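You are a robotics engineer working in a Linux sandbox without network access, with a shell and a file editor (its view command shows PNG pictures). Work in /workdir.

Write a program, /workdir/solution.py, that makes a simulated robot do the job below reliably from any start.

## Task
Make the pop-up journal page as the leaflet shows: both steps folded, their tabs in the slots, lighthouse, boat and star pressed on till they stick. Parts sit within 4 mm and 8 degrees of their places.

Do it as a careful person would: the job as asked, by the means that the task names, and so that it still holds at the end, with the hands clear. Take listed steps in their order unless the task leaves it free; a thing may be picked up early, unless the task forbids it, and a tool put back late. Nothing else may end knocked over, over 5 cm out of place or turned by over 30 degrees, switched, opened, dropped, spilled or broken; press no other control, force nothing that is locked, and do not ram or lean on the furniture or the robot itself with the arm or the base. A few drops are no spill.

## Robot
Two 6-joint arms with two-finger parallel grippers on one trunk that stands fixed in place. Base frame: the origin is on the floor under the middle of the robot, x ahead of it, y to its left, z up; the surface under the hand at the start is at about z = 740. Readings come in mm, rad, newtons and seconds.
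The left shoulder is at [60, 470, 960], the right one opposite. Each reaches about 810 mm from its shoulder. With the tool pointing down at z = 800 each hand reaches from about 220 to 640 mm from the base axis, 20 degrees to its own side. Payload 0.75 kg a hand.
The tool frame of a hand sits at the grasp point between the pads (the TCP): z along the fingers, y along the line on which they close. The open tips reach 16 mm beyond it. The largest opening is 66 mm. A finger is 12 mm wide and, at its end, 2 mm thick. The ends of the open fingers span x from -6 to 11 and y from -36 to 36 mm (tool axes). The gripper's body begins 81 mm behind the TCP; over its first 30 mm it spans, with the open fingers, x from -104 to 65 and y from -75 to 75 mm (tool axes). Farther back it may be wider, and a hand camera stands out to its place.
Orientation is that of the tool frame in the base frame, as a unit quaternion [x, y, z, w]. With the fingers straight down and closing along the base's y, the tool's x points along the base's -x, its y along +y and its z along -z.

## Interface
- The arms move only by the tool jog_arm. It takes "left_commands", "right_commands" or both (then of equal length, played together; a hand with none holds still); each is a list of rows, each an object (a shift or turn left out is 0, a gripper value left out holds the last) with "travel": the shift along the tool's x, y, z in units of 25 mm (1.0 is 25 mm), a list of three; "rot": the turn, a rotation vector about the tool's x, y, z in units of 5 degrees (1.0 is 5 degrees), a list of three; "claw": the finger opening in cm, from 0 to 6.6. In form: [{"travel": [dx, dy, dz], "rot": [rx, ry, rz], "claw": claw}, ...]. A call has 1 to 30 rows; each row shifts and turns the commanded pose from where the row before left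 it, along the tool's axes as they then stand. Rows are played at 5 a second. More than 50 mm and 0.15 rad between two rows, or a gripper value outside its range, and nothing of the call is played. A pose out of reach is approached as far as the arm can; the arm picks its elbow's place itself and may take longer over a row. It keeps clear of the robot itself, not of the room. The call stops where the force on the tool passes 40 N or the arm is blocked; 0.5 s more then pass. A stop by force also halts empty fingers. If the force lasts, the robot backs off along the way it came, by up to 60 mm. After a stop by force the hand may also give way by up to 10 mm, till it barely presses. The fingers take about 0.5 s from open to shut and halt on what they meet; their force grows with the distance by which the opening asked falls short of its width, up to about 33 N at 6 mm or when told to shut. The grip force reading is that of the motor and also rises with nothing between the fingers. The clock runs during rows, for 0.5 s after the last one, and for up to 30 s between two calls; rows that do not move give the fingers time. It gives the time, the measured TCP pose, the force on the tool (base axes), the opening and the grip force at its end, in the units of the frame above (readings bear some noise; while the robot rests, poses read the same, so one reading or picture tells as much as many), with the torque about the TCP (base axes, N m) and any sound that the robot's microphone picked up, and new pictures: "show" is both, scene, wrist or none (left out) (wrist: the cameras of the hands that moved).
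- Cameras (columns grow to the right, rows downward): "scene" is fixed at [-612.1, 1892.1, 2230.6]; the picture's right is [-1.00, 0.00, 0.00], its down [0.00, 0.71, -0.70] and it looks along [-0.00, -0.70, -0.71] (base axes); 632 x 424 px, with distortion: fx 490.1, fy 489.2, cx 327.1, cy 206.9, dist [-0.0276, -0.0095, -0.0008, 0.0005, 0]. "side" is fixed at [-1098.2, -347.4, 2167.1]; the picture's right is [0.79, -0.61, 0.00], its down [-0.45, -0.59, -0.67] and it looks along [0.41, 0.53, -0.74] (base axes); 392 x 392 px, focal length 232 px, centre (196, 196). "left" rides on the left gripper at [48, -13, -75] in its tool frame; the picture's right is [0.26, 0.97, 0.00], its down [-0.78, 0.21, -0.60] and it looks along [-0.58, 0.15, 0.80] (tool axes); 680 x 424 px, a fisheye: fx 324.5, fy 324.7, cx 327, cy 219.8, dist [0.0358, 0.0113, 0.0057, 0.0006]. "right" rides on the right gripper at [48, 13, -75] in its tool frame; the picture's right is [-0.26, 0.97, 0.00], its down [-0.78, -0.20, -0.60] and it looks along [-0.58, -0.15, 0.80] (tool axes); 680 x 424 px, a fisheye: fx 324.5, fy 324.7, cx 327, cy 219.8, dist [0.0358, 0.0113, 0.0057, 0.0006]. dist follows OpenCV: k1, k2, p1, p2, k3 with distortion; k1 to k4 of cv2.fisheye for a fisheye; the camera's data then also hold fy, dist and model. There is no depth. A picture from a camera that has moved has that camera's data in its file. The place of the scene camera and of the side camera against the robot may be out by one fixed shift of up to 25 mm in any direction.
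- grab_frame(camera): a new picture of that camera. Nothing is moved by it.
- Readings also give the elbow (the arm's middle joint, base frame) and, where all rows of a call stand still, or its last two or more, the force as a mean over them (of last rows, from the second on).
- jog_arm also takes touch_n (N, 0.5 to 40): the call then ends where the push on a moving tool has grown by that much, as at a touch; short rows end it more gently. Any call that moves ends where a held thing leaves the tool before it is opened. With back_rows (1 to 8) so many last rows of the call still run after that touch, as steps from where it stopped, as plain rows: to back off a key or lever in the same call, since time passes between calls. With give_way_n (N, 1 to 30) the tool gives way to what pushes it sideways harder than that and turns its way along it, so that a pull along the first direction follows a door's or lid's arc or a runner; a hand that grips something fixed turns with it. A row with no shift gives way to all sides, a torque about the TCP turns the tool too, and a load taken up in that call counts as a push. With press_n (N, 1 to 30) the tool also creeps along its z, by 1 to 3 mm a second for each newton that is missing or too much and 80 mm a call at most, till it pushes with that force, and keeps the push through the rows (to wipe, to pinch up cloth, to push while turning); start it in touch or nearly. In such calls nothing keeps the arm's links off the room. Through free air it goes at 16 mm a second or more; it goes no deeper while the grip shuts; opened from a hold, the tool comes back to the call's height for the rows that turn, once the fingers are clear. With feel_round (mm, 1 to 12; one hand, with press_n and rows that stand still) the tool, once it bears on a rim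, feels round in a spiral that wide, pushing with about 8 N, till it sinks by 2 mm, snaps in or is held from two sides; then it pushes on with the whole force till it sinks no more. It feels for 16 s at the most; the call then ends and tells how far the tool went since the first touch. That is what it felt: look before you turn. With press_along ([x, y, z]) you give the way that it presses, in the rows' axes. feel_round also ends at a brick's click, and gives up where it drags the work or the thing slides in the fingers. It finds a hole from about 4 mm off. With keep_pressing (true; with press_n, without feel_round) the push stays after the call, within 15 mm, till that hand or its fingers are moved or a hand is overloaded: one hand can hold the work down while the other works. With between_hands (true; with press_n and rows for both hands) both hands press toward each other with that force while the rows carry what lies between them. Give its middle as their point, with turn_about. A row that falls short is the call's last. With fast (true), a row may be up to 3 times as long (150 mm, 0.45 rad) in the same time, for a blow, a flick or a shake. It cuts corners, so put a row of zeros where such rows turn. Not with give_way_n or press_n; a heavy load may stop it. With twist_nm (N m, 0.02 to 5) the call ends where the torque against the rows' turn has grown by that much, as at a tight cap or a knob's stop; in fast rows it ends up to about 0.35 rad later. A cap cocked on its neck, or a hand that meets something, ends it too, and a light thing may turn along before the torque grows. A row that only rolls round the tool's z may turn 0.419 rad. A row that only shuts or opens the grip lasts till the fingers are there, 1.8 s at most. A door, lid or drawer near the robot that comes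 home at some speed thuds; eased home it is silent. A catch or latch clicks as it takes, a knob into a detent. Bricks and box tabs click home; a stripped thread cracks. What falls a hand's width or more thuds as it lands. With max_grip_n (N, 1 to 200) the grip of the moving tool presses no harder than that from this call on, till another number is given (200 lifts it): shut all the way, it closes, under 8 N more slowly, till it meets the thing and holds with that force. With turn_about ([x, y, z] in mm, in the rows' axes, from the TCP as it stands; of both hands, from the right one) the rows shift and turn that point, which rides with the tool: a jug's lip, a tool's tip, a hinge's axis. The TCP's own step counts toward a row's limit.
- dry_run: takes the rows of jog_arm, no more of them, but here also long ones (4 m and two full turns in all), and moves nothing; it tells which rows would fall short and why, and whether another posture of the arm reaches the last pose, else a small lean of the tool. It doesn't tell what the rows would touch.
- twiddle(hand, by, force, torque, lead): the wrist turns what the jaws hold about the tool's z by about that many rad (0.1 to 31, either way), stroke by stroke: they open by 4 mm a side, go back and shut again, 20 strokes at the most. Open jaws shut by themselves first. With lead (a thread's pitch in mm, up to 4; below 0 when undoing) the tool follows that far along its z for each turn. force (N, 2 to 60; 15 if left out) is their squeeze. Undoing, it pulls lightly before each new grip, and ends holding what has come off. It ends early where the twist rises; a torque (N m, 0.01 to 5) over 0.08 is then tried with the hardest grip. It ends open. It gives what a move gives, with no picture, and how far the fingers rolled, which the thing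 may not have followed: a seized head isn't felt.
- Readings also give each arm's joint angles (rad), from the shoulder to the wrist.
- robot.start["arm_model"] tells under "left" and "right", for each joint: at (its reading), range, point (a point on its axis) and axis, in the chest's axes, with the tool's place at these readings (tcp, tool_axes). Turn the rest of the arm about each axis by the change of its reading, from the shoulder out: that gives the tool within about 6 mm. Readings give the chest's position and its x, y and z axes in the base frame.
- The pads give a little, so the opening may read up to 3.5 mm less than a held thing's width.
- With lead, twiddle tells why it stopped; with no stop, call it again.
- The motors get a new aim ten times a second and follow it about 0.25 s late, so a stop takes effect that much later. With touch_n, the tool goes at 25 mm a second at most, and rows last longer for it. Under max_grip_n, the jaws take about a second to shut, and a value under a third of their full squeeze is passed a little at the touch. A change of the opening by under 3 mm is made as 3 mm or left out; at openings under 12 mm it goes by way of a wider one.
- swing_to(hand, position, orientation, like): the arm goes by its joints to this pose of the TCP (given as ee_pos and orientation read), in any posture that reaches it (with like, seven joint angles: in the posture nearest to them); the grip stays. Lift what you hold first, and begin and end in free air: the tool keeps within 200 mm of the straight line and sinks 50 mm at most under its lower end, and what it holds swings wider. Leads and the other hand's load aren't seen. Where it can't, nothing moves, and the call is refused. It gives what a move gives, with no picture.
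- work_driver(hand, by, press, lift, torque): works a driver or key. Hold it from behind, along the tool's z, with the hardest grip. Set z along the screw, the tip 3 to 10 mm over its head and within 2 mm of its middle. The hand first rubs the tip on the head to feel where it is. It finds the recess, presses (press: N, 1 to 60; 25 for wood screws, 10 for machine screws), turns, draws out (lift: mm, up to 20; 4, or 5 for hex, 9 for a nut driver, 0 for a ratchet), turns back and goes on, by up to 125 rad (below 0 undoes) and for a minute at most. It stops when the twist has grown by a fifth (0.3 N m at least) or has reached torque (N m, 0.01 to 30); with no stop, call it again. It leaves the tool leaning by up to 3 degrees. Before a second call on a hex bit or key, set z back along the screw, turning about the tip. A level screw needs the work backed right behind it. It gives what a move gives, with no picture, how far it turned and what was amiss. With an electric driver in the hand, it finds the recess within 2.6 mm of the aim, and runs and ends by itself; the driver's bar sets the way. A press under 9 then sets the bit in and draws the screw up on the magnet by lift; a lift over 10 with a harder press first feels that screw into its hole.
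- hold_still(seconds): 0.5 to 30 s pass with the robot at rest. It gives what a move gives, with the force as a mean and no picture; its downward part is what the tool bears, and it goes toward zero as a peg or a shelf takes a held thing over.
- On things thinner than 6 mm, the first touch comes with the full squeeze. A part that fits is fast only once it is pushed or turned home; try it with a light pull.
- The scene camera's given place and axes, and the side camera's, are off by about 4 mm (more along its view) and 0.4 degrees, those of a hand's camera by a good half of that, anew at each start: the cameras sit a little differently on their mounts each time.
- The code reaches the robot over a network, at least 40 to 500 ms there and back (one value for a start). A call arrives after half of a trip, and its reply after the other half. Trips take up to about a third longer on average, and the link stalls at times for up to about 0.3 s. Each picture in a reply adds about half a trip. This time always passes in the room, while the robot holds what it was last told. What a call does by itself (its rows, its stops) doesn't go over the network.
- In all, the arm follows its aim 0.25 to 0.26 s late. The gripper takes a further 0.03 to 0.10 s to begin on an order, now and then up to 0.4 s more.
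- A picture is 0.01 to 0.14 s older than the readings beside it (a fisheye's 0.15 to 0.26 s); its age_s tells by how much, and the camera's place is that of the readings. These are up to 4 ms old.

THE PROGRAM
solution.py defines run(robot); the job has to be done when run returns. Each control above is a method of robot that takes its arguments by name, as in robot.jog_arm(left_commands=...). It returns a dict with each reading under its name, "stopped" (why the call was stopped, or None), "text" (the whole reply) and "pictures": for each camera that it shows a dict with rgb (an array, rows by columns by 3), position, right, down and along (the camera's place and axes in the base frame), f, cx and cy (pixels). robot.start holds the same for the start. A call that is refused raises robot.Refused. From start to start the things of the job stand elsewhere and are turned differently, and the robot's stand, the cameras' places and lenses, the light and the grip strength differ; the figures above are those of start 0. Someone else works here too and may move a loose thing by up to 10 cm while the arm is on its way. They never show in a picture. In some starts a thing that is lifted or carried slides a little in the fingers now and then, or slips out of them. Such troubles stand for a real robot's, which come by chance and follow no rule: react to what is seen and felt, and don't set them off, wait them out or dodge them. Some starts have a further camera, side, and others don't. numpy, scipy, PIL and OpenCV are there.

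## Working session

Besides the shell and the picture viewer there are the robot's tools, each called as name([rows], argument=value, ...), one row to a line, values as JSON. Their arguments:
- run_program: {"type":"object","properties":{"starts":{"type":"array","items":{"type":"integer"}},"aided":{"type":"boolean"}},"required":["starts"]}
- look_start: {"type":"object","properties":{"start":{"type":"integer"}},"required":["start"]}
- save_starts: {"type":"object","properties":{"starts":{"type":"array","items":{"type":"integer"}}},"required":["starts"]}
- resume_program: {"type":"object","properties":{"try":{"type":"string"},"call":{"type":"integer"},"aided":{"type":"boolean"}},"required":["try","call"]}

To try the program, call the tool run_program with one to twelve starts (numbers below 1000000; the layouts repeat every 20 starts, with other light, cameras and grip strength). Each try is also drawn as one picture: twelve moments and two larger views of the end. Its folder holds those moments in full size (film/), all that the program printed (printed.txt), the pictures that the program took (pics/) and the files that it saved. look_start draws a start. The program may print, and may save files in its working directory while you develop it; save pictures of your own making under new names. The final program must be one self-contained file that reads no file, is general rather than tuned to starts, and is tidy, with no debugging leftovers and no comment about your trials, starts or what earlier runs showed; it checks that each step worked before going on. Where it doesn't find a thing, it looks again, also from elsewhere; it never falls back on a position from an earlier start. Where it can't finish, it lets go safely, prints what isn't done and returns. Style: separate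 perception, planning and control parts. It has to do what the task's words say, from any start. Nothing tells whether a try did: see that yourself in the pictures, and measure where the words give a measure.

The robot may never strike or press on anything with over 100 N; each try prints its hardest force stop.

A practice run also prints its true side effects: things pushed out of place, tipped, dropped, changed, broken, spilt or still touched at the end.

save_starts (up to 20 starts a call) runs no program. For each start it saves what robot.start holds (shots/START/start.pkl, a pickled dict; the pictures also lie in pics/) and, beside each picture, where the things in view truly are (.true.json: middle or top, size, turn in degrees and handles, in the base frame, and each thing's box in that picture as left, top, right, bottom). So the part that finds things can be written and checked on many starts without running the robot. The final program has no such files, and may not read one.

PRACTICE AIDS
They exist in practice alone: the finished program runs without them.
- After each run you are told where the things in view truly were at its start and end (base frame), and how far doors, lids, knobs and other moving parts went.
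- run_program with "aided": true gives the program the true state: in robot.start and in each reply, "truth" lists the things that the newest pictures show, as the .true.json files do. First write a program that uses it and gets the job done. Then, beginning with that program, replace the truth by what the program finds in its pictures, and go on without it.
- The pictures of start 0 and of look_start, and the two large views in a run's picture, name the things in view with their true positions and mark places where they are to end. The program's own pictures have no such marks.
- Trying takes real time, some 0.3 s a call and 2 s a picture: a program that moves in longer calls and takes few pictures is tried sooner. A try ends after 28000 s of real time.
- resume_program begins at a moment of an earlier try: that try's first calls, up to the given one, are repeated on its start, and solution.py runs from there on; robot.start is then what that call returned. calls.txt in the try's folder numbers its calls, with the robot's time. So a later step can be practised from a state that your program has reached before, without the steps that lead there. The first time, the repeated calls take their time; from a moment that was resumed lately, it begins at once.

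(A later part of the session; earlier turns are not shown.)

```bash
cd /workdir && cat src/d_plan.py src/e_control.py
```

```text
# ======================================================================================
# Planning: poses of the fingertips in the kit frame
# ======================================================================================

RAISED = (3, 92, 6)             # angles of the back, top and face creases as a strip is pinched
CREASING = ((90, 20, 0), (15, 12, 116), (14, 66, 58), (13, 113, 8), (35, 65, 25))     # ... and those that it is led through
TRAVEL_Z = 165.0                # fingertips above this pass over everything on the board


def hand_axes(azimuth, lean, roll=0.0):
    """Tool axes of a hand whose fingers point down and, by lean, toward the azimuth (degrees)."""
    return about(Z, azimuth) @ about(Y, -lean) @ np.diag([-1.0, 1.0, -1.0]) @ about(Z, roll)


def from_side(side, lean, roll=0.0):
    """Tool axes of a hand that comes in from its own side, its fingers closing along x."""
    return hand_axes(-90 * side, lean, roll * side)


def placed(axes, feature, point):
    """The pose that puts a feature, given from the fingertips in tool axes, on a point."""
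    return Pose(vec(*point) - axes @ vec(*feature), axes)


def in_xz(degrees):
    return vec(math.cos(math.radians(degrees)), 0, math.sin(math.radians(degrees)))


def park_pose(side):
    return Pose((30, 330 * side, 250), hand_axes(0, 0))


def survey_poses(side):
    """Views from which a hand looks for the page."""
    return [Pose((x, y * side, 200), hand_axes(0, 0)) for x, y in ((60, 20), (60, 130), (170, 20), (60, -70))]


def calibration_poses(side):
    return [Pose((20, 60 * side, 120), hand_axes(0, 0)), Pose((100, 90 * side, 100), from_side(side, 30)),
            Pose((170, 80 * side, 60), from_side(side, 35, -20))]


def hold_pose(step, hold):
    """The other hand's fingertips on the page while a step is worked on, for their x, y and lean."""
    x, y, lean = hold
    return placed(hand_axes(106 * step.side, lean), (TIP_HALF, 0, 0), (x, y, 0))


def flick_pose(step, x, z, tilt=8.0):
    """The corner of the open hand's far finger at the strip's end, beside the tab."""
    return placed(from_side(step.side, 36, -tilt), (TIP_HALF, step.side * FULL_OPENING / 2, 0),
                  (x, step.y + step.side * (step.half_width - 10), z))


def lifting_poses(step, touch, shapes):
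    """The far finger, which touches the flat strip's end at this point, drags the end up through these shapes."""
    ends = [touch + step.corners(folds)[3] - step.corners((0, 0, 0))[3] for folds in shapes]
    return [flick_pose(step, x, z, max(8, 0.25 * sum(folds))) for (x, _, z), folds in zip(ends, shapes)]


def raising_poses(step):
    """The far finger, from under the strip's end, stands its top and face panels up."""
    points = [step.corners((0, top, 2))[3] - 18 * in_xz(max(72, top)) for top in (12, 30, 45, 60, 75)]
    return [flick_pose(step, x, z, 20) for x, _, z in points]


def pinch_pose(step, folds, back_off=0.0):
    """The fingertips on the face panel, coming over its free end."""
    heading = sum(folds)
    point = step.corners(folds)[2] + (step.face_length - 18 + back_off) * in_xz(heading) + (0, 16 * step.side, 0)
    return Pose(point, about(Y, 90 - heading) @ from_side(step.side, 10))


def creasing_poses(step, start, end):
    start, end = vec(*start), vec(*end)
    return [pinch_pose(step, start + (end - start) * k / 12) for k in range(1, 13)]


def over_strip(step, x, z):
    return Pose((x, step.y + 10 * step.side, z), from_side(step.side, 20))


def push_over_poses(step, angle):
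    """The shut fingers push the back panel over from behind, up to this angle."""
    way = [vec(1.25, 0, 0.48), vec(0.77, 0, 0.48)] + [0.81 * in_xz(a) for a in np.linspace(62, angle, 4)]
    return [over_strip(step, HINGE_X + step.height * x, step.height * z) for x, _, z in way]


def astride(step, far_x, z, opening):
    """The hand astride the step, its far fingertip at far_x."""
    return over_strip(step, far_x - opening / 2, z)


def step_view(step):
    return Pose((50, step.y + 75 * step.side, 85), from_side(step.side, 25))


def part_view(part, at):
    """A view of a part that waits at this pose."""
    return at @ Pose((-65, 0, 105), hand_axes(0, 0))


def cutout_grip(part):
    """The fingertips in a cutout's frame."""
    return Pose((0, 0, part.grip_z), from_side(part.step.side, 10))


def cutout_landing(part, face_lean, back_off=0.0, z=0.0):
    """A cutout in front of its place, leaning on the top edge of a face that itself leans by so much."""
    lean = face_lean + 5.0
    gap = part.step.height * (math.tan(math.radians(lean)) - math.tan(math.radians(face_lean)))
    return Pose(vec(*part.place) + (-gap - back_off, 0, z), about(Y, lean))


def round_cutout(part, cutout, z):
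    """The hand astride a step and the cutout that leans on it."""
    step = part.step
    ledge = cutout.apply((0, 0, step.height))[0]
    shear = (ledge - part.place[0]) * min(1.0, z / step.height)
    return Pose((part.place[0] + shear + step.depth / 2, step.y, z), from_side(step.side, 35))


def star_axes(pitch):
    """Tool axes of a hand that comes from the left, pitched down this far, one finger over the other."""
    return hand_axes(-90, 90 - pitch, -90)


def in_yz(degrees):
    return vec(0, math.cos(math.radians(degrees)), math.sin(math.radians(degrees)))


def star_grip(back_off=0.0):
    """The fingertips round the star's left point, in its frame."""
    return placed(star_axes(32), (0, 2, -9), (0, STAR_POINT + 0.5 + back_off, 0))


def star_tipped(degrees):
    """The fingertips as they tip the star up over its block's far edge, in its frame at rest."""
    return placed(star_axes(32), (0, 0, -9), (STAR_POINT + 0.5) * Y + 46 * (in_yz(degrees) - Y))


def star_hover(z):
    """The star as it hangs in the fingers, its far point this high over where that belongs."""
    return placed(about(X, 49), -STAR_POINT * Y, vec(*STAR.place) + (0, -STAR_POINT, z))


def star_landing(touch):
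    """From where the star's far point touches the page, the fingertips bend the rest down after it."""
    return [touch.shifted(49 * (in_yz(degrees) - in_yz(49))) for degrees in (49, 40, 30, 21, 13)]


def star_view():
    return Pose((-40, 15, 75), hand_axes(82, 20, 85))


def star_pin():
    """The right hand's fingertips on the star's far half."""
    return Pose(vec(*STAR.place) + (0, -16, 1.6), hand_axes(80, 27, 90))


def star_presses():
    return [Pose(vec(*STAR.place) + (x, y, 0.6), hand_axes(0, 0)) for x, y in ((0, 0), (0, 15), (0, -15))]


# ======================================================================================
# Control
# ======================================================================================

ROW_SHIFT, ROW_TURN, CALL_ROWS = 25.0, math.radians(5), 30     # units and size of a jog_arm call
LEAST_ELBOW = 0.42              # rad; straighter than this the arm is at the end of its reach
LEAST_WRIST = 0.12
MOST_BIAS = vec(5, 5, 5, 0.025, 0.025, 0.025)
TABLE_Z = 750.0                 # about the page's height in the base frame


class Arm:
    """One arm, moved by the true pose of its fingertips in the kit frame."""

    def __init__(self, robot, hand, kit):
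        self.robot, self.hand, self.partner = robot, hand, None
        self.side = 1.0 if hand == "left" else -1.0
        self.kinematics = Kinematics(robot.start, hand)
        self.clicks = 0
        self.ways = np.zeros(6)
        self.read(robot.start)
        self.command = self.read_pose       # what the robot has been told, in its own terms
        self.goal = self.q                  # the joint readings that are wanted
        self.bias = np.zeros(6)             # what the commands lack beyond the servos' model
        self.push = np.zeros(3)             # the force that the fingertips are to exert
        seat = self.read_pose.inverse() @ Picture(robot.start["pictures"][hand]).read_pose
        self.calibration = Calibration(self.kinematics, kit, seat)
        self.home = kit                     # where this arm first found the page

    # ---- readings

    def read(self, reply):
        def value(name):
            return np.array(reply[f"{self.hand}_{name}"], float)

        self.read_pose = Pose(value("ee_pos"), Rotation.from_quat(value("orientation")).as_matrix())
        self.q = self.kinematics.joints_read(value("joint angles")[JOINTS], self.read_pose)
        self.force = value("contact_force")
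        self.opening = float(value("grip_width"))
        self.reply = reply

    @property
    def tip(self):
        return self.calibration.tip(self.q, self.ways)

    @property
    def aim(self):
        """Where the fingertips are meant to be."""
        return self.calibration.tip(self.goal)

    @property
    def page(self):
        """How far the page has slid and turned since this arm was calibrated."""
        return flattened(self.home.inverse() @ self.calibration.kit())

    def expect_page(self, page):
        """Takes in where the page is said to be now, unless that is much where this arm has it."""
        slid = self.page.inverse() @ page
        if np.linalg.norm(slid.p) > 3 or abs(yaw_of(slid)) > 1.5:
            self.calibration.move_kit(slid)
            self.calibration.loosen(3.0)

    # ---- paths, as lists of joint readings, one for each row

    def usable(self, q):
        low, high = self.kinematics.limits.T
        return (q is not None and q[2] > LEAST_ELBOW and q[4] > LEAST_WRIST
                and bool(np.all((q > low + 0.05) & (q < high - 0.05))))

    def posture(self, tip):
        """The joint readings for a pose of the fingertips, with the wrist bent the usual way."""
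        seed = self.kinematics.rest.copy()
        seed[[1, 2, 3, 4]] = 0.5, 1.2, 0.0, 1.3
        for roll in (0.0, 2.0, -2.0):
            seed[5] = roll
            q = self.calibration.joints(tip, seed)
            if q is not None:
                if q[4] < 0:
                    q[[3, 4, 5]] = q[3] + math.pi, -q[4], q[5] + math.pi
                q = self.calibration.joints(tip, (q + math.pi) % (2 * math.pi) - math.pi)
                if self.usable(q):
                    return q
        return None

    def line(self, tips, speed, spin=30.0, start=None):
        """A path straight through poses of the fingertips, at mm and degrees a second."""
        q = self.goal if start is None else start
        here, path = self.calibration.tip(q), []
        for tip in tips:
            change = tip.minus(here)
            rows = max(1, math.ceil(5 * max(np.linalg.norm(change[:3]) / speed,
                                            math.degrees(np.linalg.norm(change[3:])) / spin)))
            for k in range(1, rows + 1):
                q = self.calibration.joints(here.nudged(change * k / rows), q)
                if not self.usable(q):
                    raise Trouble(f"the {self.hand} arm can't reach {tip.p.round()}")
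                path.append(q)
            here = tip
        return path

    def sweep(self, q, start=None):
        """A path on which the joints turn evenly to q."""
        start = self.goal if start is None else start
        poses = [self.kinematics.pose(start + (q - start) * k / 10) for k in range(11)]
        steps = np.array([b.minus(a) for a, b in zip(poses, poses[1:])])
        rows = math.ceil(10 * max(np.linalg.norm(steps[:, :3], axis=1).max() / 25,
                                  np.linalg.norm(steps[:, 3:], axis=1).max() / 0.11, 0.1))
        return [start + (q - start) * k / rows for k in range(1, rows + 1)]

    # ---- playing paths

    def _command(self, q, ways, torques):
        return self.kinematics.pose(q + Servos.lead(self.kinematics.weight_torques(q), ways, torques)).nudged(self.bias)

    def commands(self, path, push):
        """What to tell the robot for a path, over which the fingertips' push changes evenly to the one given."""
        commands, reached = [], self.goal.copy()
        for k, q in enumerate(path, 1):
            moving = np.abs(q - reached) > 5e-4
            self.ways[moving], reached[moving] = np.sign(q - reached)[moving], q[moving]
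            tool, points, axes = self.kinematics.chain(q)
            force = self.calibration.kit().R @ (self.push + (push - self.push) * k / len(path))
            torques = 1e-3 * np.cross(axes, tool.apply(TIP.p) - points) @ force
            commands.append(self._command(q, self.ways, torques))
        self.goal, self.push = path[-1], push
        return commands

    def _row(self, command, opening):
        local = self.command.inverse() @ command
        self.command = command
        row = {"travel": (local.p / ROW_SHIFT).tolist(), "rot": (rotvec_of(local.R) / ROW_TURN).tolist()}
        return row if opening is None else {**row, "claw": opening / 10}

    def play(self, commands, openings=(), **options):
        """Plays commanded poses, with the openings that go with the first of them."""
        waiting = list(zip_longest(commands, openings))
        while waiting:
            rows = [self._row(*entry) for entry in waiting[:CALL_ROWS]]
            reply = self.robot.jog_arm(**{f"{self.hand}_commands": rows}, **options)
            self.read(reply)
            self.clicks += "click" in str(reply.get("heard"))
            reason = reply["stopped"] or next((reply[key] for key in reply if "out of reach" in key), None)
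            played = len(rows)
            if reason:
                self.command = self._command(self.q, 0, 0)
                self.partner.take_up(reply)
                if "left the tool" not in reason:
                    raise Trouble(f"the {self.hand} arm was stopped: {reason}")
                played = int(re.search(r"row (\d+)", reason).group(1)) - 1
            waiting = waiting[played:]

    def take_up(self, reply):
        """A stop of the other arm also halts this one where it is: it takes up its push again."""
        self.read(reply)
        self.command = self._command(self.q, 0, 0)
        if self.push.any():
            self.follow([self.goal], self.push)

    def wait(self, rows=1, **options):
        self.play([self.command] * rows, **options)

    def follow(self, path, push=(0, 0, 0), opening=None, evenly=False, free=False, **options):
        """Plays a path, going to an opening at once or evenly along it.

        In free air the arm learns its bias from where it comes to rest.
        """
        commands, openings = self.commands(path, vec(*push)), [] if opening is None else [opening]
        if evenly:
            openings = np.linspace(min(self.opening, FULL_OPENING), opening, len(path) + 1)[1:].tolist()
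        self.play(commands + commands[-1:], openings, **options)
        if free:
            miss = np.clip(self.kinematics.pose(self.goal).minus(self.read_pose), -MOST_BIAS, MOST_BIAS)
            self.bias = np.clip(self.bias + 0.5 * miss, -MOST_BIAS, MOST_BIAS)

    def restart(self):
        """Tells the robot anew where the hand is to be, so that its command is known."""
        pose = self.read_pose.shifted((0, 0, 10))
        self.read(self.robot.swing_to(hand=self.hand, position=pose.p.tolist(),
                                      orientation=Rotation.from_matrix(pose.R).as_quat().tolist()))
        self.command, self.goal, self.push = pose, self.q, np.zeros(3)

    def settle(self, within=1.0, axes=(1, 1, 1), tries=8):
        """Makes up, in free air, for what the last move fell short or overshot by."""
        aim, goal = self.aim, self.goal
        for k in range(tries):
            if np.linalg.norm((self.tip.p - aim.p) * axes) < within * (1 + k / tries):
                return
            self.goal = self.q
            self.follow([goal], free=True)

    def move(self, *tips, speed=80.0, spin=30.0, **options):
        self.follow(self.line(tips, speed, spin), **options)

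    def swing(self, tip, **options):
        q = self.posture(tip)
        if q is None:
            raise Trouble(f"the {self.hand} arm can't reach {tip.p.round()}")
        self.follow(self.sweep(q), free=True, **options)

    def grip(self, opening, force=None):
        options = {} if force is None else {"max_grip_n": force}
        self.play([self.command] * 2, [opening], **options)

    # ---- the hand's camera

    def snap(self):
        """A picture at rest, placed by the calibration."""
        before = self.q
        self.wait(show="wrist")
        if np.abs(self.q - before).max() > 2.5e-3:
            self.wait(2, show="wrist")
        picture = Picture(self.reply["pictures"][self.hand])
        picture.pose = self.calibration.camera(self.q, self.ways)
        return picture

    def look(self, flat_steps, slid=3.0):
        """A picture placed by the page's edges, which renews the page's place.  None if they aren't where they were."""
        picture = self.snap()
        self.calibration.loosen(slid)
        spread = self.calibration.camera_spread(self.q)
        doubt = 3 * (spread[3:].max() + spread[:3].max() / 150) * picture.focal[0]
        reaches = [r for r in (40, 28, 18, 10, 6) if r < 1.5 * doubt] + [4, 2.5]
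        return self._accept(picture, fit_camera(picture, picture.pose, kit_edges(flat_steps), reaches, 4 * spread), 35)

    def search(self, flat_steps):
        """Like look, for a page that may lie anywhere in the picture."""
        picture = self.snap()
        fit = locate(picture, flat_steps)
        if fit.support >= 80:
            found = picture.pose @ fit.pose.inverse()
            self.calibration.move_kit(Pose((*found.p[:2], 0), about(Z, math.degrees(rotvec_of(found.R)[2]))))
            self.calibration.loosen(30.0)
        return self._accept(picture, fit, 80)

    def _accept(self, picture, fit, least_support):
        if fit.support < least_support:
            return None
        self.calibration.add(self.q, self.ways, fit)
        picture.pose = self.calibration.camera(self.q, self.ways)
        return picture

    def find_fingers(self, picture):
        fit = fit_camera(picture, self.calibration.camera_seat(), finger_edges(self.opening), (16, 10, 6, 3, 2),
                         Calibration.SPREAD[Calibration.SEAT])
        if fit.support >= 40:
            self.calibration.add_seat(fit)
```

```bash
cd /workdir && cat src/f_job.py
```

```text
# ======================================================================================
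# The job
# ======================================================================================

HOLD_FORCE = 18.0
STAR_LEAST_X = 286.0            # nearer to the robot's body than this, the page's star place is out of reach


class Job:
    def __init__(self, robot):
        self.robot = robot
        self.flat = list(STEPS)         # the steps whose strips still lie flat
        self.leans = {}                 # by how much each folded step's face leans back
        kit = self.first_glance()
        self.arms = {side: Arm(robot, hand, kit) for side, hand in ((1, "left"), (-1, "right"))}
        for side, arm in self.arms.items():
            arm.partner = self.arms[-side]

    def first_glance(self):
        """Roughly where the page lies in the base frame, or else the middle of the hands' reach."""
        support, kit = 100, Pose((330, 0, TABLE_Z))
        for hand in ("left", "right"):
            picture = Picture(self.robot.start["pictures"][hand])
            picture.pose = picture.read_pose.shifted((0, 0, -TABLE_Z))
            fit = locate(picture, self.flat)
            if fit.support > support:
                found = picture.read_pose @ fit.pose.inverse()
                support, kit = fit.support, Pose((*found.p[:2], TABLE_Z), about(Z, math.degrees(rotvec_of(found.R)[2])))
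        return kit

    # ---- getting about

    def rise(self, arm, z=TRAVEL_Z):
        here = arm.aim
        if here.p[2] < z:
            arm.move(here.shifted((0, 0, z - here.p[2])), free=True)

    def travel(self, arm, pose, z=TRAVEL_Z, **options):
        """Up, across at height z and straight down to a pose."""
        self.rise(arm, z)
        arm.swing(pose.shifted((0, 0, max(0.0, z - pose.p[2]))), **options)
        if pose.p[2] < z:
            arm.move(pose, free=True)

    def park(self, arm):
        self.travel(arm, park_pose(arm.side), opening=FULL_OPENING)

    def look(self, arm):
        """A picture placed by the page's edges.  Both arms learn from it where the page has slid to."""
        picture = arm.look(self.flat) or arm.look(self.flat, slid=12.0)
        if picture is None:
            raise Trouble("the page is not where it was")
        arm.partner.expect_page(arm.page)
        return picture

    def survey(self, arm):
        for pose in survey_poses(arm.side):
            self.travel(arm, pose)
            picture = arm.search(self.flat)
            if picture:
                return picture
        raise Trouble("the page is not to be seen")

    def calibrate(self):
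        for arm in self.arms.values():
            arm.restart()
        self.park(self.arms[1])
        for arm in (self.arms[-1], self.arms[1]):
            arm.find_fingers(self.survey(arm))
            for pose in calibration_poses(arm.side):
                arm.swing(pose)
                picture = arm.look(self.flat, slid=0.0)
                if picture:
                    arm.find_fingers(picture)
            arm.home = arm.calibration.kit()
            self.park(arm)

    # ---- folding

    def hold(self, step, spot=None):
        arm, pose = self.arms[-step.side], hold_pose(step, spot or step.hold)
        self.travel(arm, pose.shifted((0, 0, 70)), opening=FULL_OPENING)
        self.look(arm)
        arm.grip(0, 200)
        arm.move(pose.shifted((0, 0, 8)), free=True)
        arm.settle(2.0)
        arm.move(pose, speed=15)
        arm.follow([arm.goal] * 3, push=(0, 0, -HOLD_FORCE))

    def draw_page(self, step, least_x):
        """Takes the page by a folded step and slides it away from the robot's body, if it lies nearer than this."""
        arm = self.arms[step.side]
        short = least_x - arm.calibration.kit().p[0]
        if short < 3:
            return
        wide = min(FULL_OPENING, step.depth + 22)
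        grip = Pose((step.slot_x + step.depth / 2, step.y - 15 * step.side, 0.4 * step.height), from_side(step.side, 10))
        self.travel(arm, grip.shifted((0, 0, 0.6 * step.height + 8)), z=100, opening=wide)
        arm.settle(1.5)
        arm.move(grip, speed=30)
        arm.grip(0, 12)
        arm.wait(5)
        start = arm.tip.p
        arm.move(grip.shifted((short, 0, 0)), speed=15, push=(0.7, 0, 0))
        arm.follow([arm.goal])
        arm.grip(wide)
        slid = Pose((arm.tip.p - start) * (1, 1, 0))
        arm.move(arm.aim.shifted((0, 0, 70)), speed=30)
        arm.expect_page(arm.page @ slid)
        arm.move(step_view(step), opening=FULL_OPENING, free=True)
        self.look(arm)

    def unhold(self, step):
        arm = self.arms[-step.side]
        arm.follow([arm.goal] * 3)
        arm.move(arm.aim.shifted((0, 0, 15)), speed=20)

    def feel_for_end(self, step):
        """Slides the far finger along the mat against the strip's end and tells where it comes to rest."""
        arm, end = self.arms[step.side], step.flat_end
        arm.move(flick_pose(step, end + 6, MAT_Z), speed=10, push=(0, 0, -3))
        arm.move(flick_pose(step, end - 2, MAT_Z), speed=10, push=(-1.6, 0, -2))
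        return arm.tip.apply((TIP_HALF, step.side * FULL_OPENING / 2, 0))

    def bend_up(self, step):
        """Drags the strip's end up by friction, first a little for a better hold, then till it stays bent."""
        arm, end = self.arms[step.side], step.flat_end
        arm.move(flick_pose(step, end + 7, 40), flick_pose(step, end + 7, 4), free=True)
        poses = lifting_poses(step, self.feel_for_end(step), [(0, 0, 0), (1.5, 1.5, 1)])
        arm.move(poses[0], push=(-1.7, 0, -1))
        arm.move(poses[1], speed=10, push=(-1.7, 0, 0))
        arm.move(poses[1].shifted((7, 0, -2)), speed=10)
        poses = lifting_poses(step, self.feel_for_end(step), [(0, 0, 0), (2, 4, 4), (3, 10, 7), (6, 21, 11), (9, 33, 14)])
        arm.move(poses[0], push=(-1.7, 0, -1))
        arm.move(*poses[1:3], speed=20, push=(-1.7, 0, 0))
        arm.move(*poses[3:], speed=40, push=(-1.2, 0, 0))
        arm.move(flick_pose(step, end + 7, 55), speed=30)

    def raise_strip(self, step):
        """Gets a finger under the strip, raises it and pinches its face panel."""
        arm, end = self.arms[step.side], step.flat_end
        self.travel(arm, flick_pose(step, end - 30, 70, 20), opening=FULL_OPENING)
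        self.look(arm)
        self.flat.remove(step)
        for _ in range(7):
            self.bend_up(step)
            arm.move(flick_pose(step, end + 7, 1.5, 20), free=True)
            arm.move(*raising_poses(step), speed=30)
            arm.move(pinch_pose(step, RAISED), speed=20, spin=15, opening=16, evenly=True)
            arm.grip(0)
            arm.wait(2)
            if arm.opening > 0.3:
                return
            arm.move(flick_pose(step, end - 65, 135, 20), flick_pose(step, end - 10, 95, 20), opening=FULL_OPENING)
        raise Trouble("the strip keeps slipping away")

    def crease(self, step):
        arm, folds = self.arms[step.side], RAISED
        for target in CREASING:
            arm.move(*creasing_poses(step, folds, target), speed=60, spin=40)
            folds = target
        arm.grip(50)
        arm.move(pinch_pose(step, folds, 40), speed=40)

    def push_over(self, step):
        """Pushes the back panel upright, and on beyond that if it springs back."""
        arm = self.arms[step.side]
        for angle in (88, 132):
            poses = push_over_poses(step, angle)
            clear = poses[2].shifted((30, 0, 0))
            arm.move(poses[0].shifted((0, 0, 110)), opening=0, free=True)
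            arm.move(poses[0], free=True)
            arm.move(*poses[1:], speed=30)
            arm.move(*poses[-2:1:-1], clear, speed=40)
            arm.move(clear.shifted((10, 0, 100)), opening=FULL_OPENING, free=True)
            self.folds = self.shape(step)
            if self.folds[0] > 58:
                return

    def tuck_in(self, step):
        arm, h = self.arms[step.side], step.height
        corners = step.corners(self.folds)
        clear = corners[1][0] + 7
        self.travel(arm, astride(step, clear + 4, corners[:, 2].max() + 10, FULL_OPENING), z=130)
        for x, z in ((clear, h + 15), (clear, h), (clear - 2, 0.8 * h), (HINGE_X + 9, 0.65 * h), (HINGE_X + 3, 0.54 * h),
                     (HINGE_X + 1, 0.42 * h), (HINGE_X + 1, 0.3 * h)):
            arm.move(astride(step, x, z, FULL_OPENING), speed=20)
        shut = step.depth + 4
        arm.move(astride(step, HINGE_X + 0.5, 0.6 * h, shut), speed=15, opening=shut, evenly=True)
        arm.move(astride(step, HINGE_X + 0.5, 0.6 * h - 11, shut), speed=10)
        for k in range(1, 9):
            arm.move(astride(step, HINGE_X + 0.5 + 0.8 * k, 0.6 * h - 11 - k, shut), speed=10)
            if arm.clicks:
                break
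        arm.clicks = 0
        arm.grip(FULL_OPENING)
        arm.move(arm.aim.shifted((0, 0, 90)), speed=40)

    def fold(self, step):
        self.hold(step)
        self.raise_strip(step)
        self.crease(step)
        self.push_over(step)
        self.tuck_in(step)

    # ---- the parts

    def find(self, arm, part):
        """Where a part waits."""
        expected = arm.page.inverse() @ Pose(part.home)
        self.travel(arm, part_view(part, expected), opening=FULL_OPENING)
        picture = arm.snap()
        if part is STAR:
            pose, share = see_star(picture, expected, (6, 6, 1.5, 1, 1, 4), tint=None)
        else:
            pose, share = see_cutout(picture, part, expected, (6, 6, 1.5, 1, 3, 2), hidden=10)
        if share < 0.6:
            raise Trouble(f"the {part.name} is not to be seen")
        return pose

    def take_cutout(self, part, cutout):
        arm, cutout = self.arms[part.step.side], placed(flattened(cutout).R, part.grip_z * Z, cutout.apply(part.grip_z * Z))
        grip = cutout @ cutout_grip(part)
        self.travel(arm, (cutout @ Pose((0, 0, 35))) @ cutout_grip(part), z=125, opening=30)
        arm.move(grip, speed=40, free=True)
        arm.settle()
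        grip = cutout.inverse() @ arm.tip
        arm.grip(0, 20)
        arm.wait(5)
        arm.move(arm.aim.shifted((0, 0, 25)), speed=25)
        return Pose(grip.p * (0, 1, 1), cutout_grip(part).R)

    def aim_cutout(self, part, grip):
        """Brings a held cutout in front of its place and tells how it truly sits in the fingers."""
        arm, hover = self.arms[part.step.side], cutout_landing(part, self.leans[part.step], 5, 7)
        for _ in range(3):
            arm.move(hover @ grip, speed=30, free=True)
            arm.settle(1.5)
            cutout, share = see_held_cutout(self.look(arm), part, arm.tip @ grip.inverse())
            grip = cutout.inverse() @ arm.tip
            if np.abs(cutout.p - hover.p).max() < 2.5:
                break
        return grip

    def stand_cutout(self, part, grip):
        """Leans a held cutout on its step, then shears the finger off its gum."""
        arm, lean = self.arms[part.step.side], self.leans[part.step]
        arm.move(cutout_landing(part, lean, 1, 3.5) @ grip, speed=15, free=True)
        arm.settle(1.0, (0.7, 1, 0.5), tries=4)
        stand = cutout_landing(part, lean) @ grip
        arm.move(stand, speed=10, push=(0, 0, -1))
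        arm.grip(7)
        arm.move(stand.shifted((0, 0, -6)), speed=10, push=(0, 0, -3))
        arm.grip(24)
        arm.move(stand.shifted((0, 0, 40)), speed=30)

    def place_cutout(self, part):
        arm = self.arms[part.step.side]
        grip = self.take_cutout(part, self.find(arm, part))
        self.travel(arm, cutout_landing(part, self.leans[part.step], 10, 60) @ grip, z=part.grip_z + 60)
        self.look(arm)
        self.stand_cutout(part, self.aim_cutout(part, grip))

    def press_cutout(self, part):
        arm, step, cutout = self.arms[part.step.side], part.step, cutout_landing(part, self.leans[part.step])
        wide = min(FULL_OPENING, step.depth + 22)
        arm.move(round_cutout(part, cutout, part.grip_z + 35), opening=wide)
        self.hold(step, (-25, -92 * step.side, 41))
        self.look(arm)
        arm.move(round_cutout(part, cutout, step.height + 8), speed=40, free=True)
        arm.settle(1.5, tries=4)
        arm.move(round_cutout(part, cutout, step.height), round_cutout(part, cutout, step.height / 2), speed=15)
        arm.grip(0, 25)
        arm.wait(6)
        arm.move(round_cutout(part, Pose(part.place), step.height / 2), speed=10)
        arm.wait(18)
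        arm.grip(wide)
        arm.move(arm.aim.shifted((0, 0, 90)), speed=30)
        self.unhold(step)

    def take_star(self):
        arm = self.arms[1]
        star = self.find(arm, STAR)
        self.travel(arm, star @ star_grip(25), z=130, opening=14)
        arm.settle()
        arm.move(star @ star_grip(), speed=20, free=True)
        arm.settle()
        arm.grip(0, 4)
        arm.wait(6)
        arm.move(*[star @ star_tipped(degrees) for degrees in (10, 20, 32)], speed=15)
        arm.grip(0, 15)
        arm.move(arm.aim.shifted((0, 0, 30)), speed=30)

    def press_down(self, arm, pose, force):
        arm.move(pose.shifted((0, 0, 9)), speed=40, free=True)
        arm.move(pose, speed=15)
        arm.follow([arm.goal] * 3, push=(0, 0, -force))

    def let_up(self, arm):
        arm.follow([arm.goal] * 3)
        arm.move(arm.aim.shifted((0, 0, 15)), speed=20)

    def aim_star(self, grip, offset):
        """Brings the held star just over its place, as the other hand's camera sees it, and tells its grip."""
        arm, other = self.arms[1], self.arms[-1]
        hover = star_hover(5).shifted(offset)
        other.move(star_view(), opening=FULL_OPENING, free=True)
        for _ in range(4):
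            star, share = see_star(self.look(other), arm.tip @ grip.inverse(), (4, 4, 3, 4, 2, 4), (0, 4), 22)
            grip = star.inverse() @ arm.tip
            miss, yaw = hover.apply(-STAR_POINT * Y) - star.apply(-STAR_POINT * Y), yaw_of(star)
            if np.linalg.norm(miss) < 3 and abs(yaw) < 2.5:
                break
            arm.move(placed(about(Z, -yaw) @ star.R, -STAR_POINT * Y, hover.apply(-STAR_POINT * Y)) @ grip,
                     speed=20, free=True)
            arm.settle(1.5, tries=3)
        return grip, arm.tip.shifted(miss - 5 * Z)

    def lay_star(self):
        arm, other = self.arms[1], self.arms[-1]
        grip, offset = Pose((0, STAR_POINT - 8.6, 0), about(X, -49) @ star_axes(41)), vec(1, -1.5, 0)
        hover = star_hover(14) @ grip
        arm.move(hover.shifted((20, 145, 55)), hover.shifted((0, 0, 25)), hover, free=True)
        self.travel(other, star_view(), opening=FULL_OPENING)
        for tries_left in range(4, -1, -1):
            grip, touch = self.aim_star(grip, offset)
            poses = star_landing(touch)
            arm.move(*poses, speed=15)
            star, share = see_star(self.look(other), Pose(STAR.place), (4, 4, 0.3, 5, 2, 4), (20, 6), 11)
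            miss = (star.p + Y - STAR.place) * (1, 1, 0)
            other.grip(0, 200)
            if np.linalg.norm(miss) < 2.2 and abs(yaw_of(star)) < 4 or not tries_left:
                break
            offset -= 0.5 * miss
            self.press_down(other, star_pin().shifted((0, -35, -1)), 10)
            arm.move(*poses[::-1], poses[0].shifted((0, -15, 25)), speed=20)
            self.let_up(other)
            arm.move(poses[0].shifted((0, 0, 14)), speed=20, free=True)
        other.move(star_pin().shifted((0, 0, 30)))
        self.press_down(other, star_pin(), 15)
        other.wait(10)
        arm.grip(10)
        arm.move(arm.aim.shifted((0, 20, 0)), speed=15)
        arm.move(arm.aim.shifted((0, 20, 30)), speed=30)
        self.let_up(other)
        other.move(star_view())
        self.park(other)

    def press_star(self):
        arm = self.arms[1]
        self.travel(arm, star_presses()[0].shifted((0, 0, 60)), z=120, opening=FULL_OPENING)
        star, share = see_star(self.look(arm), Pose(STAR.place), (4, 4, 0.3, 0.5, 0.5, 5))
        arm.grip(0, 200)
        for pose in star_presses():
            self.press_down(arm, pose, 20)
            arm.wait(10)
            self.let_up(arm)
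```

```bash
cd /workdir && cat dev/dbg.py dev/stub.py dev/g1.py dev/g4.py dev/lib.py dev/views.py dev/x.sh dev/s.sh dev/ed.py dev/coll.py dev/lib0.py
```

```text
import pickle, os, time, inspect, builtins
np.set_printoptions(precision=1, suppress=True, linewidth=200)
NAMES={'lighthouse':'gummed lighthouse cutout','boat':'gummed boat cutout','star':'gummed paper star'}
class Rec:
    def __init__(s, robot): s.robot=robot; s.start=robot.start; s.Refused=robot.Refused; s.log=[]; s.n=0; s.last=robot.start
    def __getattr__(s, name):
        def call(**kw):
            r=getattr(s.robot,name)(**kw); s.n+=1; s.last=r; return r
        return call
_out=[]; _pics=[]; CALL0=0; WATCH=[None]
def note(*a): _out.append(re.sub(r'\[ +','[',re.sub(r' +',' ',' '.join(str(x) for x in a))).replace('.0,',',').replace('.0]',']').replace('. ',' ').replace('.]',']'))
def things(r): return {t['name']:t for t in r.get('truth') or []}
def folds_of(r,step): return [things(r).get(f'pop-up page {step.name} {p}',{}).get('now') for p in ('back','top','face')]
def where():
    return next((f'{f.function}:{f.lineno-JOB_LINE}' for f in inspect.stack(0) if isinstance(f.frame.f_locals.get('self'),Job) and f.function not in('travel','rise','park','look')),'')
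def true_part(T,part):
    pg=T['pop-up page']; t=T[NAMES[part.name]]; P=Pose(pg['centre'],about(Z,pg['yaw']+90))
    c=P.inverse().apply(t['centre'])-(0,0,.8); R=about(Z,t['yaw']-pg['yaw'])
    if part is STAR: return Pose(c,R@about(X,t['tilt']))
    R=R@about(Y,90-t['tilt']); return Pose(c-R@Z*t['size'][1]/2,R)
def seen(r):
    T=things(r); out=[]; pg=T.get('pop-up page')
    if pg: out.append('pg%d,%d,%d'%(*pg['centre'][:2],pg['yaw']+90))
    w=WATCH[0]
    if isinstance(w,Step):
        f=folds_of(r,w)
        if None not in f: c=w.corners(f); out+=[np.round(f).astype(int),'tab',(c[3]+3*in_xz(sum(f)))[[0,2]]]
    elif isinstance(w,Part) and pg and NAMES[w.name] in T:
        t=T[NAMES[w.name]]; out+=[true_part(T,w).p,'yaw',t['yaw']-pg['yaw'],'tilt',t['tilt']]
        if w.step and None not in folds_of(r,w.step): out.append(np.round(folds_of(r,w.step)).astype(int))
    return out
_play=Arm.play
def play(a,commands,openings=(),**o):
    n0=a.clicks
    try: _play(a,commands,openings,**o)
    finally: note('#%d'%(a.robot.n+CALL0),where(),a.hand[0],a.tip.p.round(),'m',a.tip.p-a.aim.p,'w',a.opening,*seen(a.reply),*([a.reply['heard']] if a.reply.get('heard') else []),*(['STOP '+a.reply['stopped'][:50]] if a.reply['stopped'] else []))
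Arm.play=play
_snap=Arm.snap
def snap(a):
    p=_snap(a); n=a.robot.n+CALL0; cv2.imwrite('p%03d.png'%n,p.rgb[::-1,::-1,::-1].astype(np.uint8))
    d=a.reply['pictures'][a.hand]; _pics.append(dict(n=n,where=where(),hand=a.hand,data=dict(d),truth=a.reply.get('truth'),pic=p,opening=a.opening)); return p
Arm.snap=snap
_accept=Arm._accept
def accept(a,picture,fit,least):
    before=a.calibration.kit(); r=_accept(a,picture,fit,least); d=(before.inverse()@a.calibration.kit()).minus(Pose()); e=picture.pose.minus(fit.pose)
    note('   look',fit.support,'page moved',d[:3],np.degrees(d[5:]),'fit off',e[:3],np.degrees(e[3:])); return r
Arm._accept=accept
def dump():
    open('notes.txt','w').write('\n'.join(_out)+'\n')
    for e in _pics: p=e.pop('pic'); e['pose']=(p.pose.p,p.pose.R)
    pickle.dump(_pics,open('pics.pkl','wb'))
JOB_LINE=Job.__init__.__code__.co_firstlineno-8
def run(robot):
    robot=Rec(robot)
    try: body(robot)
    except Exception as e:
        import traceback; note(traceback.format_exc()[-900:]); print(repr(e))
    finally: dump()
def checkpoint(name,job):
    robot=job.robot
    class P(pickle.Pickler):
        def persistent_id(s,o): return 'robot' if o is robot else o.name if isinstance(o,(Step,Part)) else None
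        def reducer_override(s,o):
            if isinstance(o,type) and o.__name__ in globals() and globals()[o.__name__] is o and o.__module__==__name__: return (eval,('__import__("builtins")._G["%s"]'%o.__name__,))
            return NotImplemented
    with open(name+'.ck','wb') as f: P(f).dump((robot.n+CALL0,job))
    note('checkpoint',name,robot.n+CALL0)
def restore(run,name,robot):
    global CALL0
    builtins._G=globals()
    class U(pickle.Unpickler):
        def persistent_load(s,p): return {'robot':robot,**{o.name:o for o in(TALL,LOW,LIGHTHOUSE,BOAT,STAR)}}[p]
    CALL0,job=U(open(f'/workdir/runs/{run}/{name}.ck','rb')).load()
    return job
def true_shape(job,step):
    for a in (job.arms[-step.side],job.arms[step.side]):
        a.snap(); f=folds_of(a.reply,step)
        if None not in f: return f
    raise Trouble('no truth')
ARGS={'tall':TALL,'low':LOW,'lh':LIGHTHOUSE,'boat':BOAT}
def stages(job,names):
    for n in names:
        f,*k=n.split('.'); arg=[ARGS[x] for x in k]
        WATCH[0]=arg[0] if arg else STAR if 'star' in f else None
        (getattr(job,f) if hasattr(job,f) else lambda *a: globals()[f](job,*a))(*arg); checkpoint(n,job)
def shape(job,step):
    a=job.arms[step.side]; job.travel(a,step_view(step),z=130); job.look(a); return folds_of(a.reply,step)
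Job.shape=shape
def _logged(f):
    def g(picture,*a,**k):
        pose,share=f(picture,*a,**k); part=a[0] if isinstance(a[0],Part) else STAR; T={t['name']:t for t in _pics[-1]['truth'] or []}
        t=true_part(T,part) if 'pop-up page' in T and NAMES[part.name] in T else None
        note('SEE',f.__name__[4:],pose.p,round(yaw_of(pose),1),'sh',round(share,2),*(['err',pose.p-t.p,round(yaw_of(pose)-yaw_of(t),1)] if t else [])); return pose,share
    return g
see_star,see_cutout,see_held_cutout=map(_logged,(see_star,see_cutout,see_held_cutout))
def view(job,step):
    f=job.shape(step); job.leans[step]=90-f[0]
    if f[2]<75: raise Trouble('not latched')
def room(job): job.draw_page(LOW,STAR_LEAST_X)
def room1(job): job.draw_page(TALL,267)
def parkL(job): job.park(job.arms[1])
def parkR(job): job.park(job.arms[-1])
def last(job):
    for a in job.arms.values():
        job.travel(a,Pose((10,20*a.side,130),hand_axes(0,0)),opening=66); job.look(a); job.park(a)
def fold_stages(s): return [f+'.'+s for f in('hold','raise_strip','crease','push_over','tuck_in','view')]
ALL=['calibrate']+fold_stages('tall')+['unhold.tall','parkR','room1']+fold_stages('low')+['unhold.low','parkL','room','parkR','place_cutout.lh','press_cutout.lh','parkL','parkR','place_cutout.boat','press_cutout.boat','parkR','parkL','take_star','lay_star','press_star','parkL','last']
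def body(robot):
    job=Job(robot)
    stages(job,ALL)
def body(robot):
    job=restore('044_start0','room',robot); job.leans={TALL:6,LOW:4}
    stages(job,ALL[ALL.index('room')+1:])
import glob,pickle
exec(''.join(open(f).read() for f in sorted(glob.glob('/workdir/src/[a-f]_*.py'))))
def save(f,im): cv2.imwrite(f,np.ascontiguousarray(im[...,::-1]))
exec(open('/workdir/dev/dbg.py').read()); exec(open('/workdir/dev/coll.py').read())
np.set_printoptions(precision=2, suppress=True, linewidth=200)
LAYOUTS={0:(252,30),2:(352,30),6:(302,-20),9:(252,-70),13:(352,-20),11:(302,30),12:(252,-20)}
def fake_arm(h,centre,z=750.8):
    class Rb: start=pickle.load(open('/workdir/shots/0/start.pkl','rb'))
    return Arm(Rb,h,Pose((*centre,z)))
def pics_of(run):
    out=pickle.load(open(glob.glob(f'/workdir/runs/{run}*/pics.pkl')[0],'rb'))
    for e in out:
        e['pic']=Picture(e['data']); e['pic'].pose=Pose(*e['pose'])
    return out
def draw(pic,lines,colour=(255,0,0),size=220,scale=2,base=None,centre=None):
    px=pic.project(np.array(lines)); c=(px.reshape(-1,2).mean(0) if centre is None else centre).round().astype(int)
    im=cv2.resize(cv2.getRectSubPix(pic.rgb.astype(np.uint8),(size+1,size+1),(float(c[0]),float(c[1]))),None,fx=scale,fy=scale,interpolation=cv2.INTER_CUBIC) if base is None else base
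    for l in px:
        a,b=(((l-c+size/2+.5)*scale-.5)*16).astype(int); cv2.line(im,tuple(map(int,a)),tuple(map(int,b)),colour,1,cv2.LINE_AA,4)
    return im
def sheet(ims,cols,labels=None,f='/workdir/pics/a.png'):
    ims=[np.ascontiguousarray(i[::-1,::-1]) for i in ims]
    for i,l in zip(ims,labels or []): cv2.putText(i,str(l),(3,14),0,0.5,(255,255,0),1,cv2.LINE_AA)
    ims+=[0*ims[0]]*(-len(ims)%cols); save(f,np.vstack([np.hstack(ims[k:k+cols]) for k in range(0,len(ims),cols)]))
def T_of(e): return {t['name']:t for t in e['truth'] or []}
def diff(a,b):
    d=b.inverse()@a; return np.concatenate([a.p-b.p,np.degrees(rotvec_of(a.R@b.R.T))]).round(1)
LAST={}
_tr=trace
def trace(picture,outline,*a,**k):
    v,s=_tr(picture,outline,*a,**k); LAST['lines']=outline(v[None])[0]; return v,s
exec(open('/workdir/dev/lib.py').read())
from scipy.spatial import cKDTree
def finger_free(hand):
    m=None
    for s in range(0,20,2):
        st=pickle.load(open(f'/workdir/shots/{s}/start.pkl','rb')); g=np.asarray(st['pictures'][hand]['rgb']).mean(2)
        m=g if m is None else np.maximum(m,g)
    free=(m>85).astype(np.uint8); free=cv2.morphologyEx(free,cv2.MORPH_CLOSE,np.ones((5,5)))
    n,l=cv2.connectedComponents(free); free=(l==l[100,340]).astype(np.uint8); free[[0,-1]]=0; free[:,[0,-1]]=0
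    return cv2.distanceTransform(free,cv2.DIST_L2,3),Picture(st['pictures'][hand])
FREE={h:finger_free(h) for h in('left','right')}
SEAT={h:fake_arm(h,(286,30)).calibration.seat for h in FREE}
def margin(h,tip,pts):
    d,pic=FREE[h]; cam=tip@TIP.inverse()@SEAT[h]; px=pic.project(pts,cam)
    return pic.sample(d,px).min(),cam
def body_margin(P,x=286): return (P[:,0]+x-np.interp(P[:,2],[0,92,117,152,300],[178,178,164,155,120])).min()
#!/bin/bash
# last line of each run of calls from one program line
/workdir/dev/v.sh "$@" | awk '/^#/{k=$2; if(k!=p&&l!="")print l; p=k; l=$0; next}{if(l!="")print l; l=""; p=""; print}END{print l}' | sed -E 's/^#//; s/:[0-9]+ / /; s/ m \[[^]]*\]//' | grep -v '^ *File\|~~\|^ try\|^ stages\|^ (getattr\|Traceback' | cut -c1-125
#!/bin/bash
# key lines of a run: dev/s.sh 054_start3
d=/workdir/runs/$1
grep -n 'SEE\|STOP\|Trouble\|shape' $d/notes.txt | grep -v 'File\|raise ' | awk -F: '{sub(/^[0-9]+:/,""); print}' | sed -E 's/ m \[[^]]*\]//; s/:[0-9]+ / /; s/ w [0-9.]+//' | awk '/shape/{l=$0; next}{if(l!="")print l; l=""; print}END{if(l!="")print l}' | cut -c1-130
def sub(f,a,b,new):
    f='/workdir/'+f; s=open(f).read(); i=s.index(a); j=s.index(b,i) if b else len(s); open(f,'w').write(s[:i]+new+s[j:])
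def rep(f,a,b):
    f='/workdir/'+f; s=open(f).read(); assert s.count(a)==1,(s.count(a),a); open(f,'w').write(s.replace(a,b))
def _box(x0,x1,y0,y1,h0,h1,n=10):
    g=np.stack(np.meshgrid(*[np.linspace(a,b,int((b-a)/n)+2) for a,b in((x0,x1),(y0,y1),(-h1,-h0))],indexing='ij'),-1)
    m=np.ones(g.shape[:3],bool); m[1:-1,1:-1,1:-1]=False; return g[m]
def hand_points(w):
    P={}; H=[0,55,68,90]
    F=[]
    for h in np.arange(0,91,4.):
        x0,x1,y0,y1=[np.interp(h,H,v) for v in([-5,-26,-33,-28],[6,17,21,13],[0,5,6,8],[2.5,26,27,28])]
        for sg in(1,-1):
            F+=[(x,sg*(w/2+y),-h) for x in np.linspace(x0,x1,4) for y in(y0,y1)]
    P['finger']=np.array(F); P['rail']=_box(-42,25,-75,75,92,120); P['cam']=_box(25,61,-25,25,85,110); P['bracket']=_box(-115,-40,-27,27,110,160)
    P['wrist']=np.array([(42*math.cos(a),42*math.sin(a),-h) for a in np.arange(0,6.28,.4) for h in range(120,250,12)])
    return P
OBST={'lighthouse':((46,199,-3),(56,241,92)),'lhold':((36,190,-3),(64,250,12)),'star':((119,191,-3),(177,249,30)),'boat':((44,-254,-3),(52,-186,66)),'bhold':((34,-255,-3),(62,-185,12))}
def boxdist(P,lo,hi):
    d=np.maximum(np.array(lo)-P,P-np.array(hi)); return np.linalg.norm(np.maximum(d,0),axis=1)+np.minimum(d.max(1),0)
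def clearance(tip,w,obst=OBST,extra={}):
    out=[]
    for n,P in hand_points(w).items():
        P=tip.apply(P)
        if n!='finger': out.append((P[:,2].min()+2.5,n,'mat'))
        for o,(lo,hi) in {**obst,**extra}.items(): out.append((boxdist(P,lo,hi).min(),n,o))
        d=np.maximum.reduce([(250-P[:,0])*0.89+(P[:,2]+11)*0.454,np.abs(P[:,1])-237,P[:,2]-256]); out.append((d.min(),n,'leaflet'))
    d,a,b=min(out); return round(float(d)),a,b
def hands_apart(t1,w1,t2,w2):
    from scipy.spatial import cKDTree
    A=t1.apply(np.vstack(list(hand_points(w1).values()))); B=t2.apply(np.vstack(list(hand_points(w2).values())))
    return round(float(cKDTree(A).query(B)[0].min()))
import numpy as np, cv2, pickle, math
from scipy.spatial.transform import Rotation as Rot
np.set_printoptions(precision=1, suppress=True, linewidth=200)
DOWN = np.array([[-1.,0,0],[0,1,0],[0,0,-1]])
def rx(d): return Rot.from_euler('x',d,degrees=True).as_matrix()
def ry(d): return Rot.from_euler('y',d,degrees=True).as_matrix()
def rz(d): return Rot.from_euler('z',d,degrees=True).as_matrix()
class Arm:
    def __init__(s, robot, side):
        s.robot, s.side = robot, side
        s.take(robot.start); s.cp, s.cR = s.p.copy(), s.R.copy()
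    def take(s, r):
        s.r = r
        s.p = np.array(r[s.side+'_ee_pos'],float); s.R = Rot.from_quat(r[s.side+'_orientation']).as_matrix()
        s.f = np.array(r[s.side+'_contact_force']); s.w = r[s.side+'_grip_width']
    def rows(s, p, R, step=25., ang=6., claw=None):
        d = np.asarray(p,float)-s.cp; rv = Rot.from_matrix(s.cR.T@R).as_rotvec()
        n = max(1,int(math.ceil(max(np.linalg.norm(d)/step, np.degrees(np.linalg.norm(rv))/ang))))
        out=[]; Rc=s.cR
        for i in range(n):
            row={'travel':list(map(float,Rc.T@d/n/25.)),'rot':list(map(float,np.degrees(rv)/n/5.))}
            if claw is not None: row['claw']=claw/10.
            out.append(row); Rc=Rc@Rot.from_rotvec(rv/n).as_matrix()
        return out
    def go(s, p, R, step=25., ang=6., claw=None, **kw):
        rows=s.rows(p,R,step,ang,claw)
        for i in range(0,len(rows),30):
            r=s.robot.jog_arm(**{s.side+'_commands':rows[i:i+30]},**kw); s.take(r)
        s.cp=np.array(p,float); s.cR=R.copy()
        print(s.side,'cmd',s.cp,'err',s.p-s.cp,'rot',np.degrees(Rot.from_matrix(s.R@R.T).as_rotvec()),'F',s.f,'w',s.w,'t',r['t'],r['stopped'])
        return r
LOG=[]
def snap(robot, cam, name):
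    r=robot.grab_frame(camera=cam)
    LOG.append((name,r)); pickle.dump(LOG,open('log.pkl','wb'))
    return r
def cam_in_tool(side):
    sg = 1 if side=='left' else -1
    r=np.array([0.26*sg,0.97,0]); a=np.array([-0.58,0.15*sg,0.80]); a/=np.linalg.norm(a); r-=a*(r@a); r/=np.linalg.norm(r)
    return np.array([48,-13*sg,-75.]), np.c_[r,np.cross(a,r),a]
def lookat(side, eye, tgt, down):
    a=np.asarray(tgt,float)-eye; a/=np.linalg.norm(a); r=np.cross(down,a); r/=np.linalg.norm(r)
    C=np.c_[r,np.cross(a,r),a]; t,Rc=cam_in_tool(side); R=C@Rc.T
    return np.asarray(eye,float)-R@t, R
def sync(A):
    if np.linalg.norm(A.p-A.cp)>20: print('RESYNC',A.r['text'][:300]); A.cp=A.p.copy(); A.cR=A.R.copy()
class Rec:
    """Wraps the robot and records every call."""
    def __init__(s, robot): s.robot=robot; s.start=robot.start; s.Refused=robot.Refused; s.log=[('start',{},robot.start,None)]; s.note=None
    def __getattr__(s, name):
        def call(**kw):
            r=getattr(s.robot,name)(**kw); s.log.append((name,kw,r,s.note)); return r
        return call
    def dump(s): pickle.dump(s.log,open('log.pkl','wb'))
```

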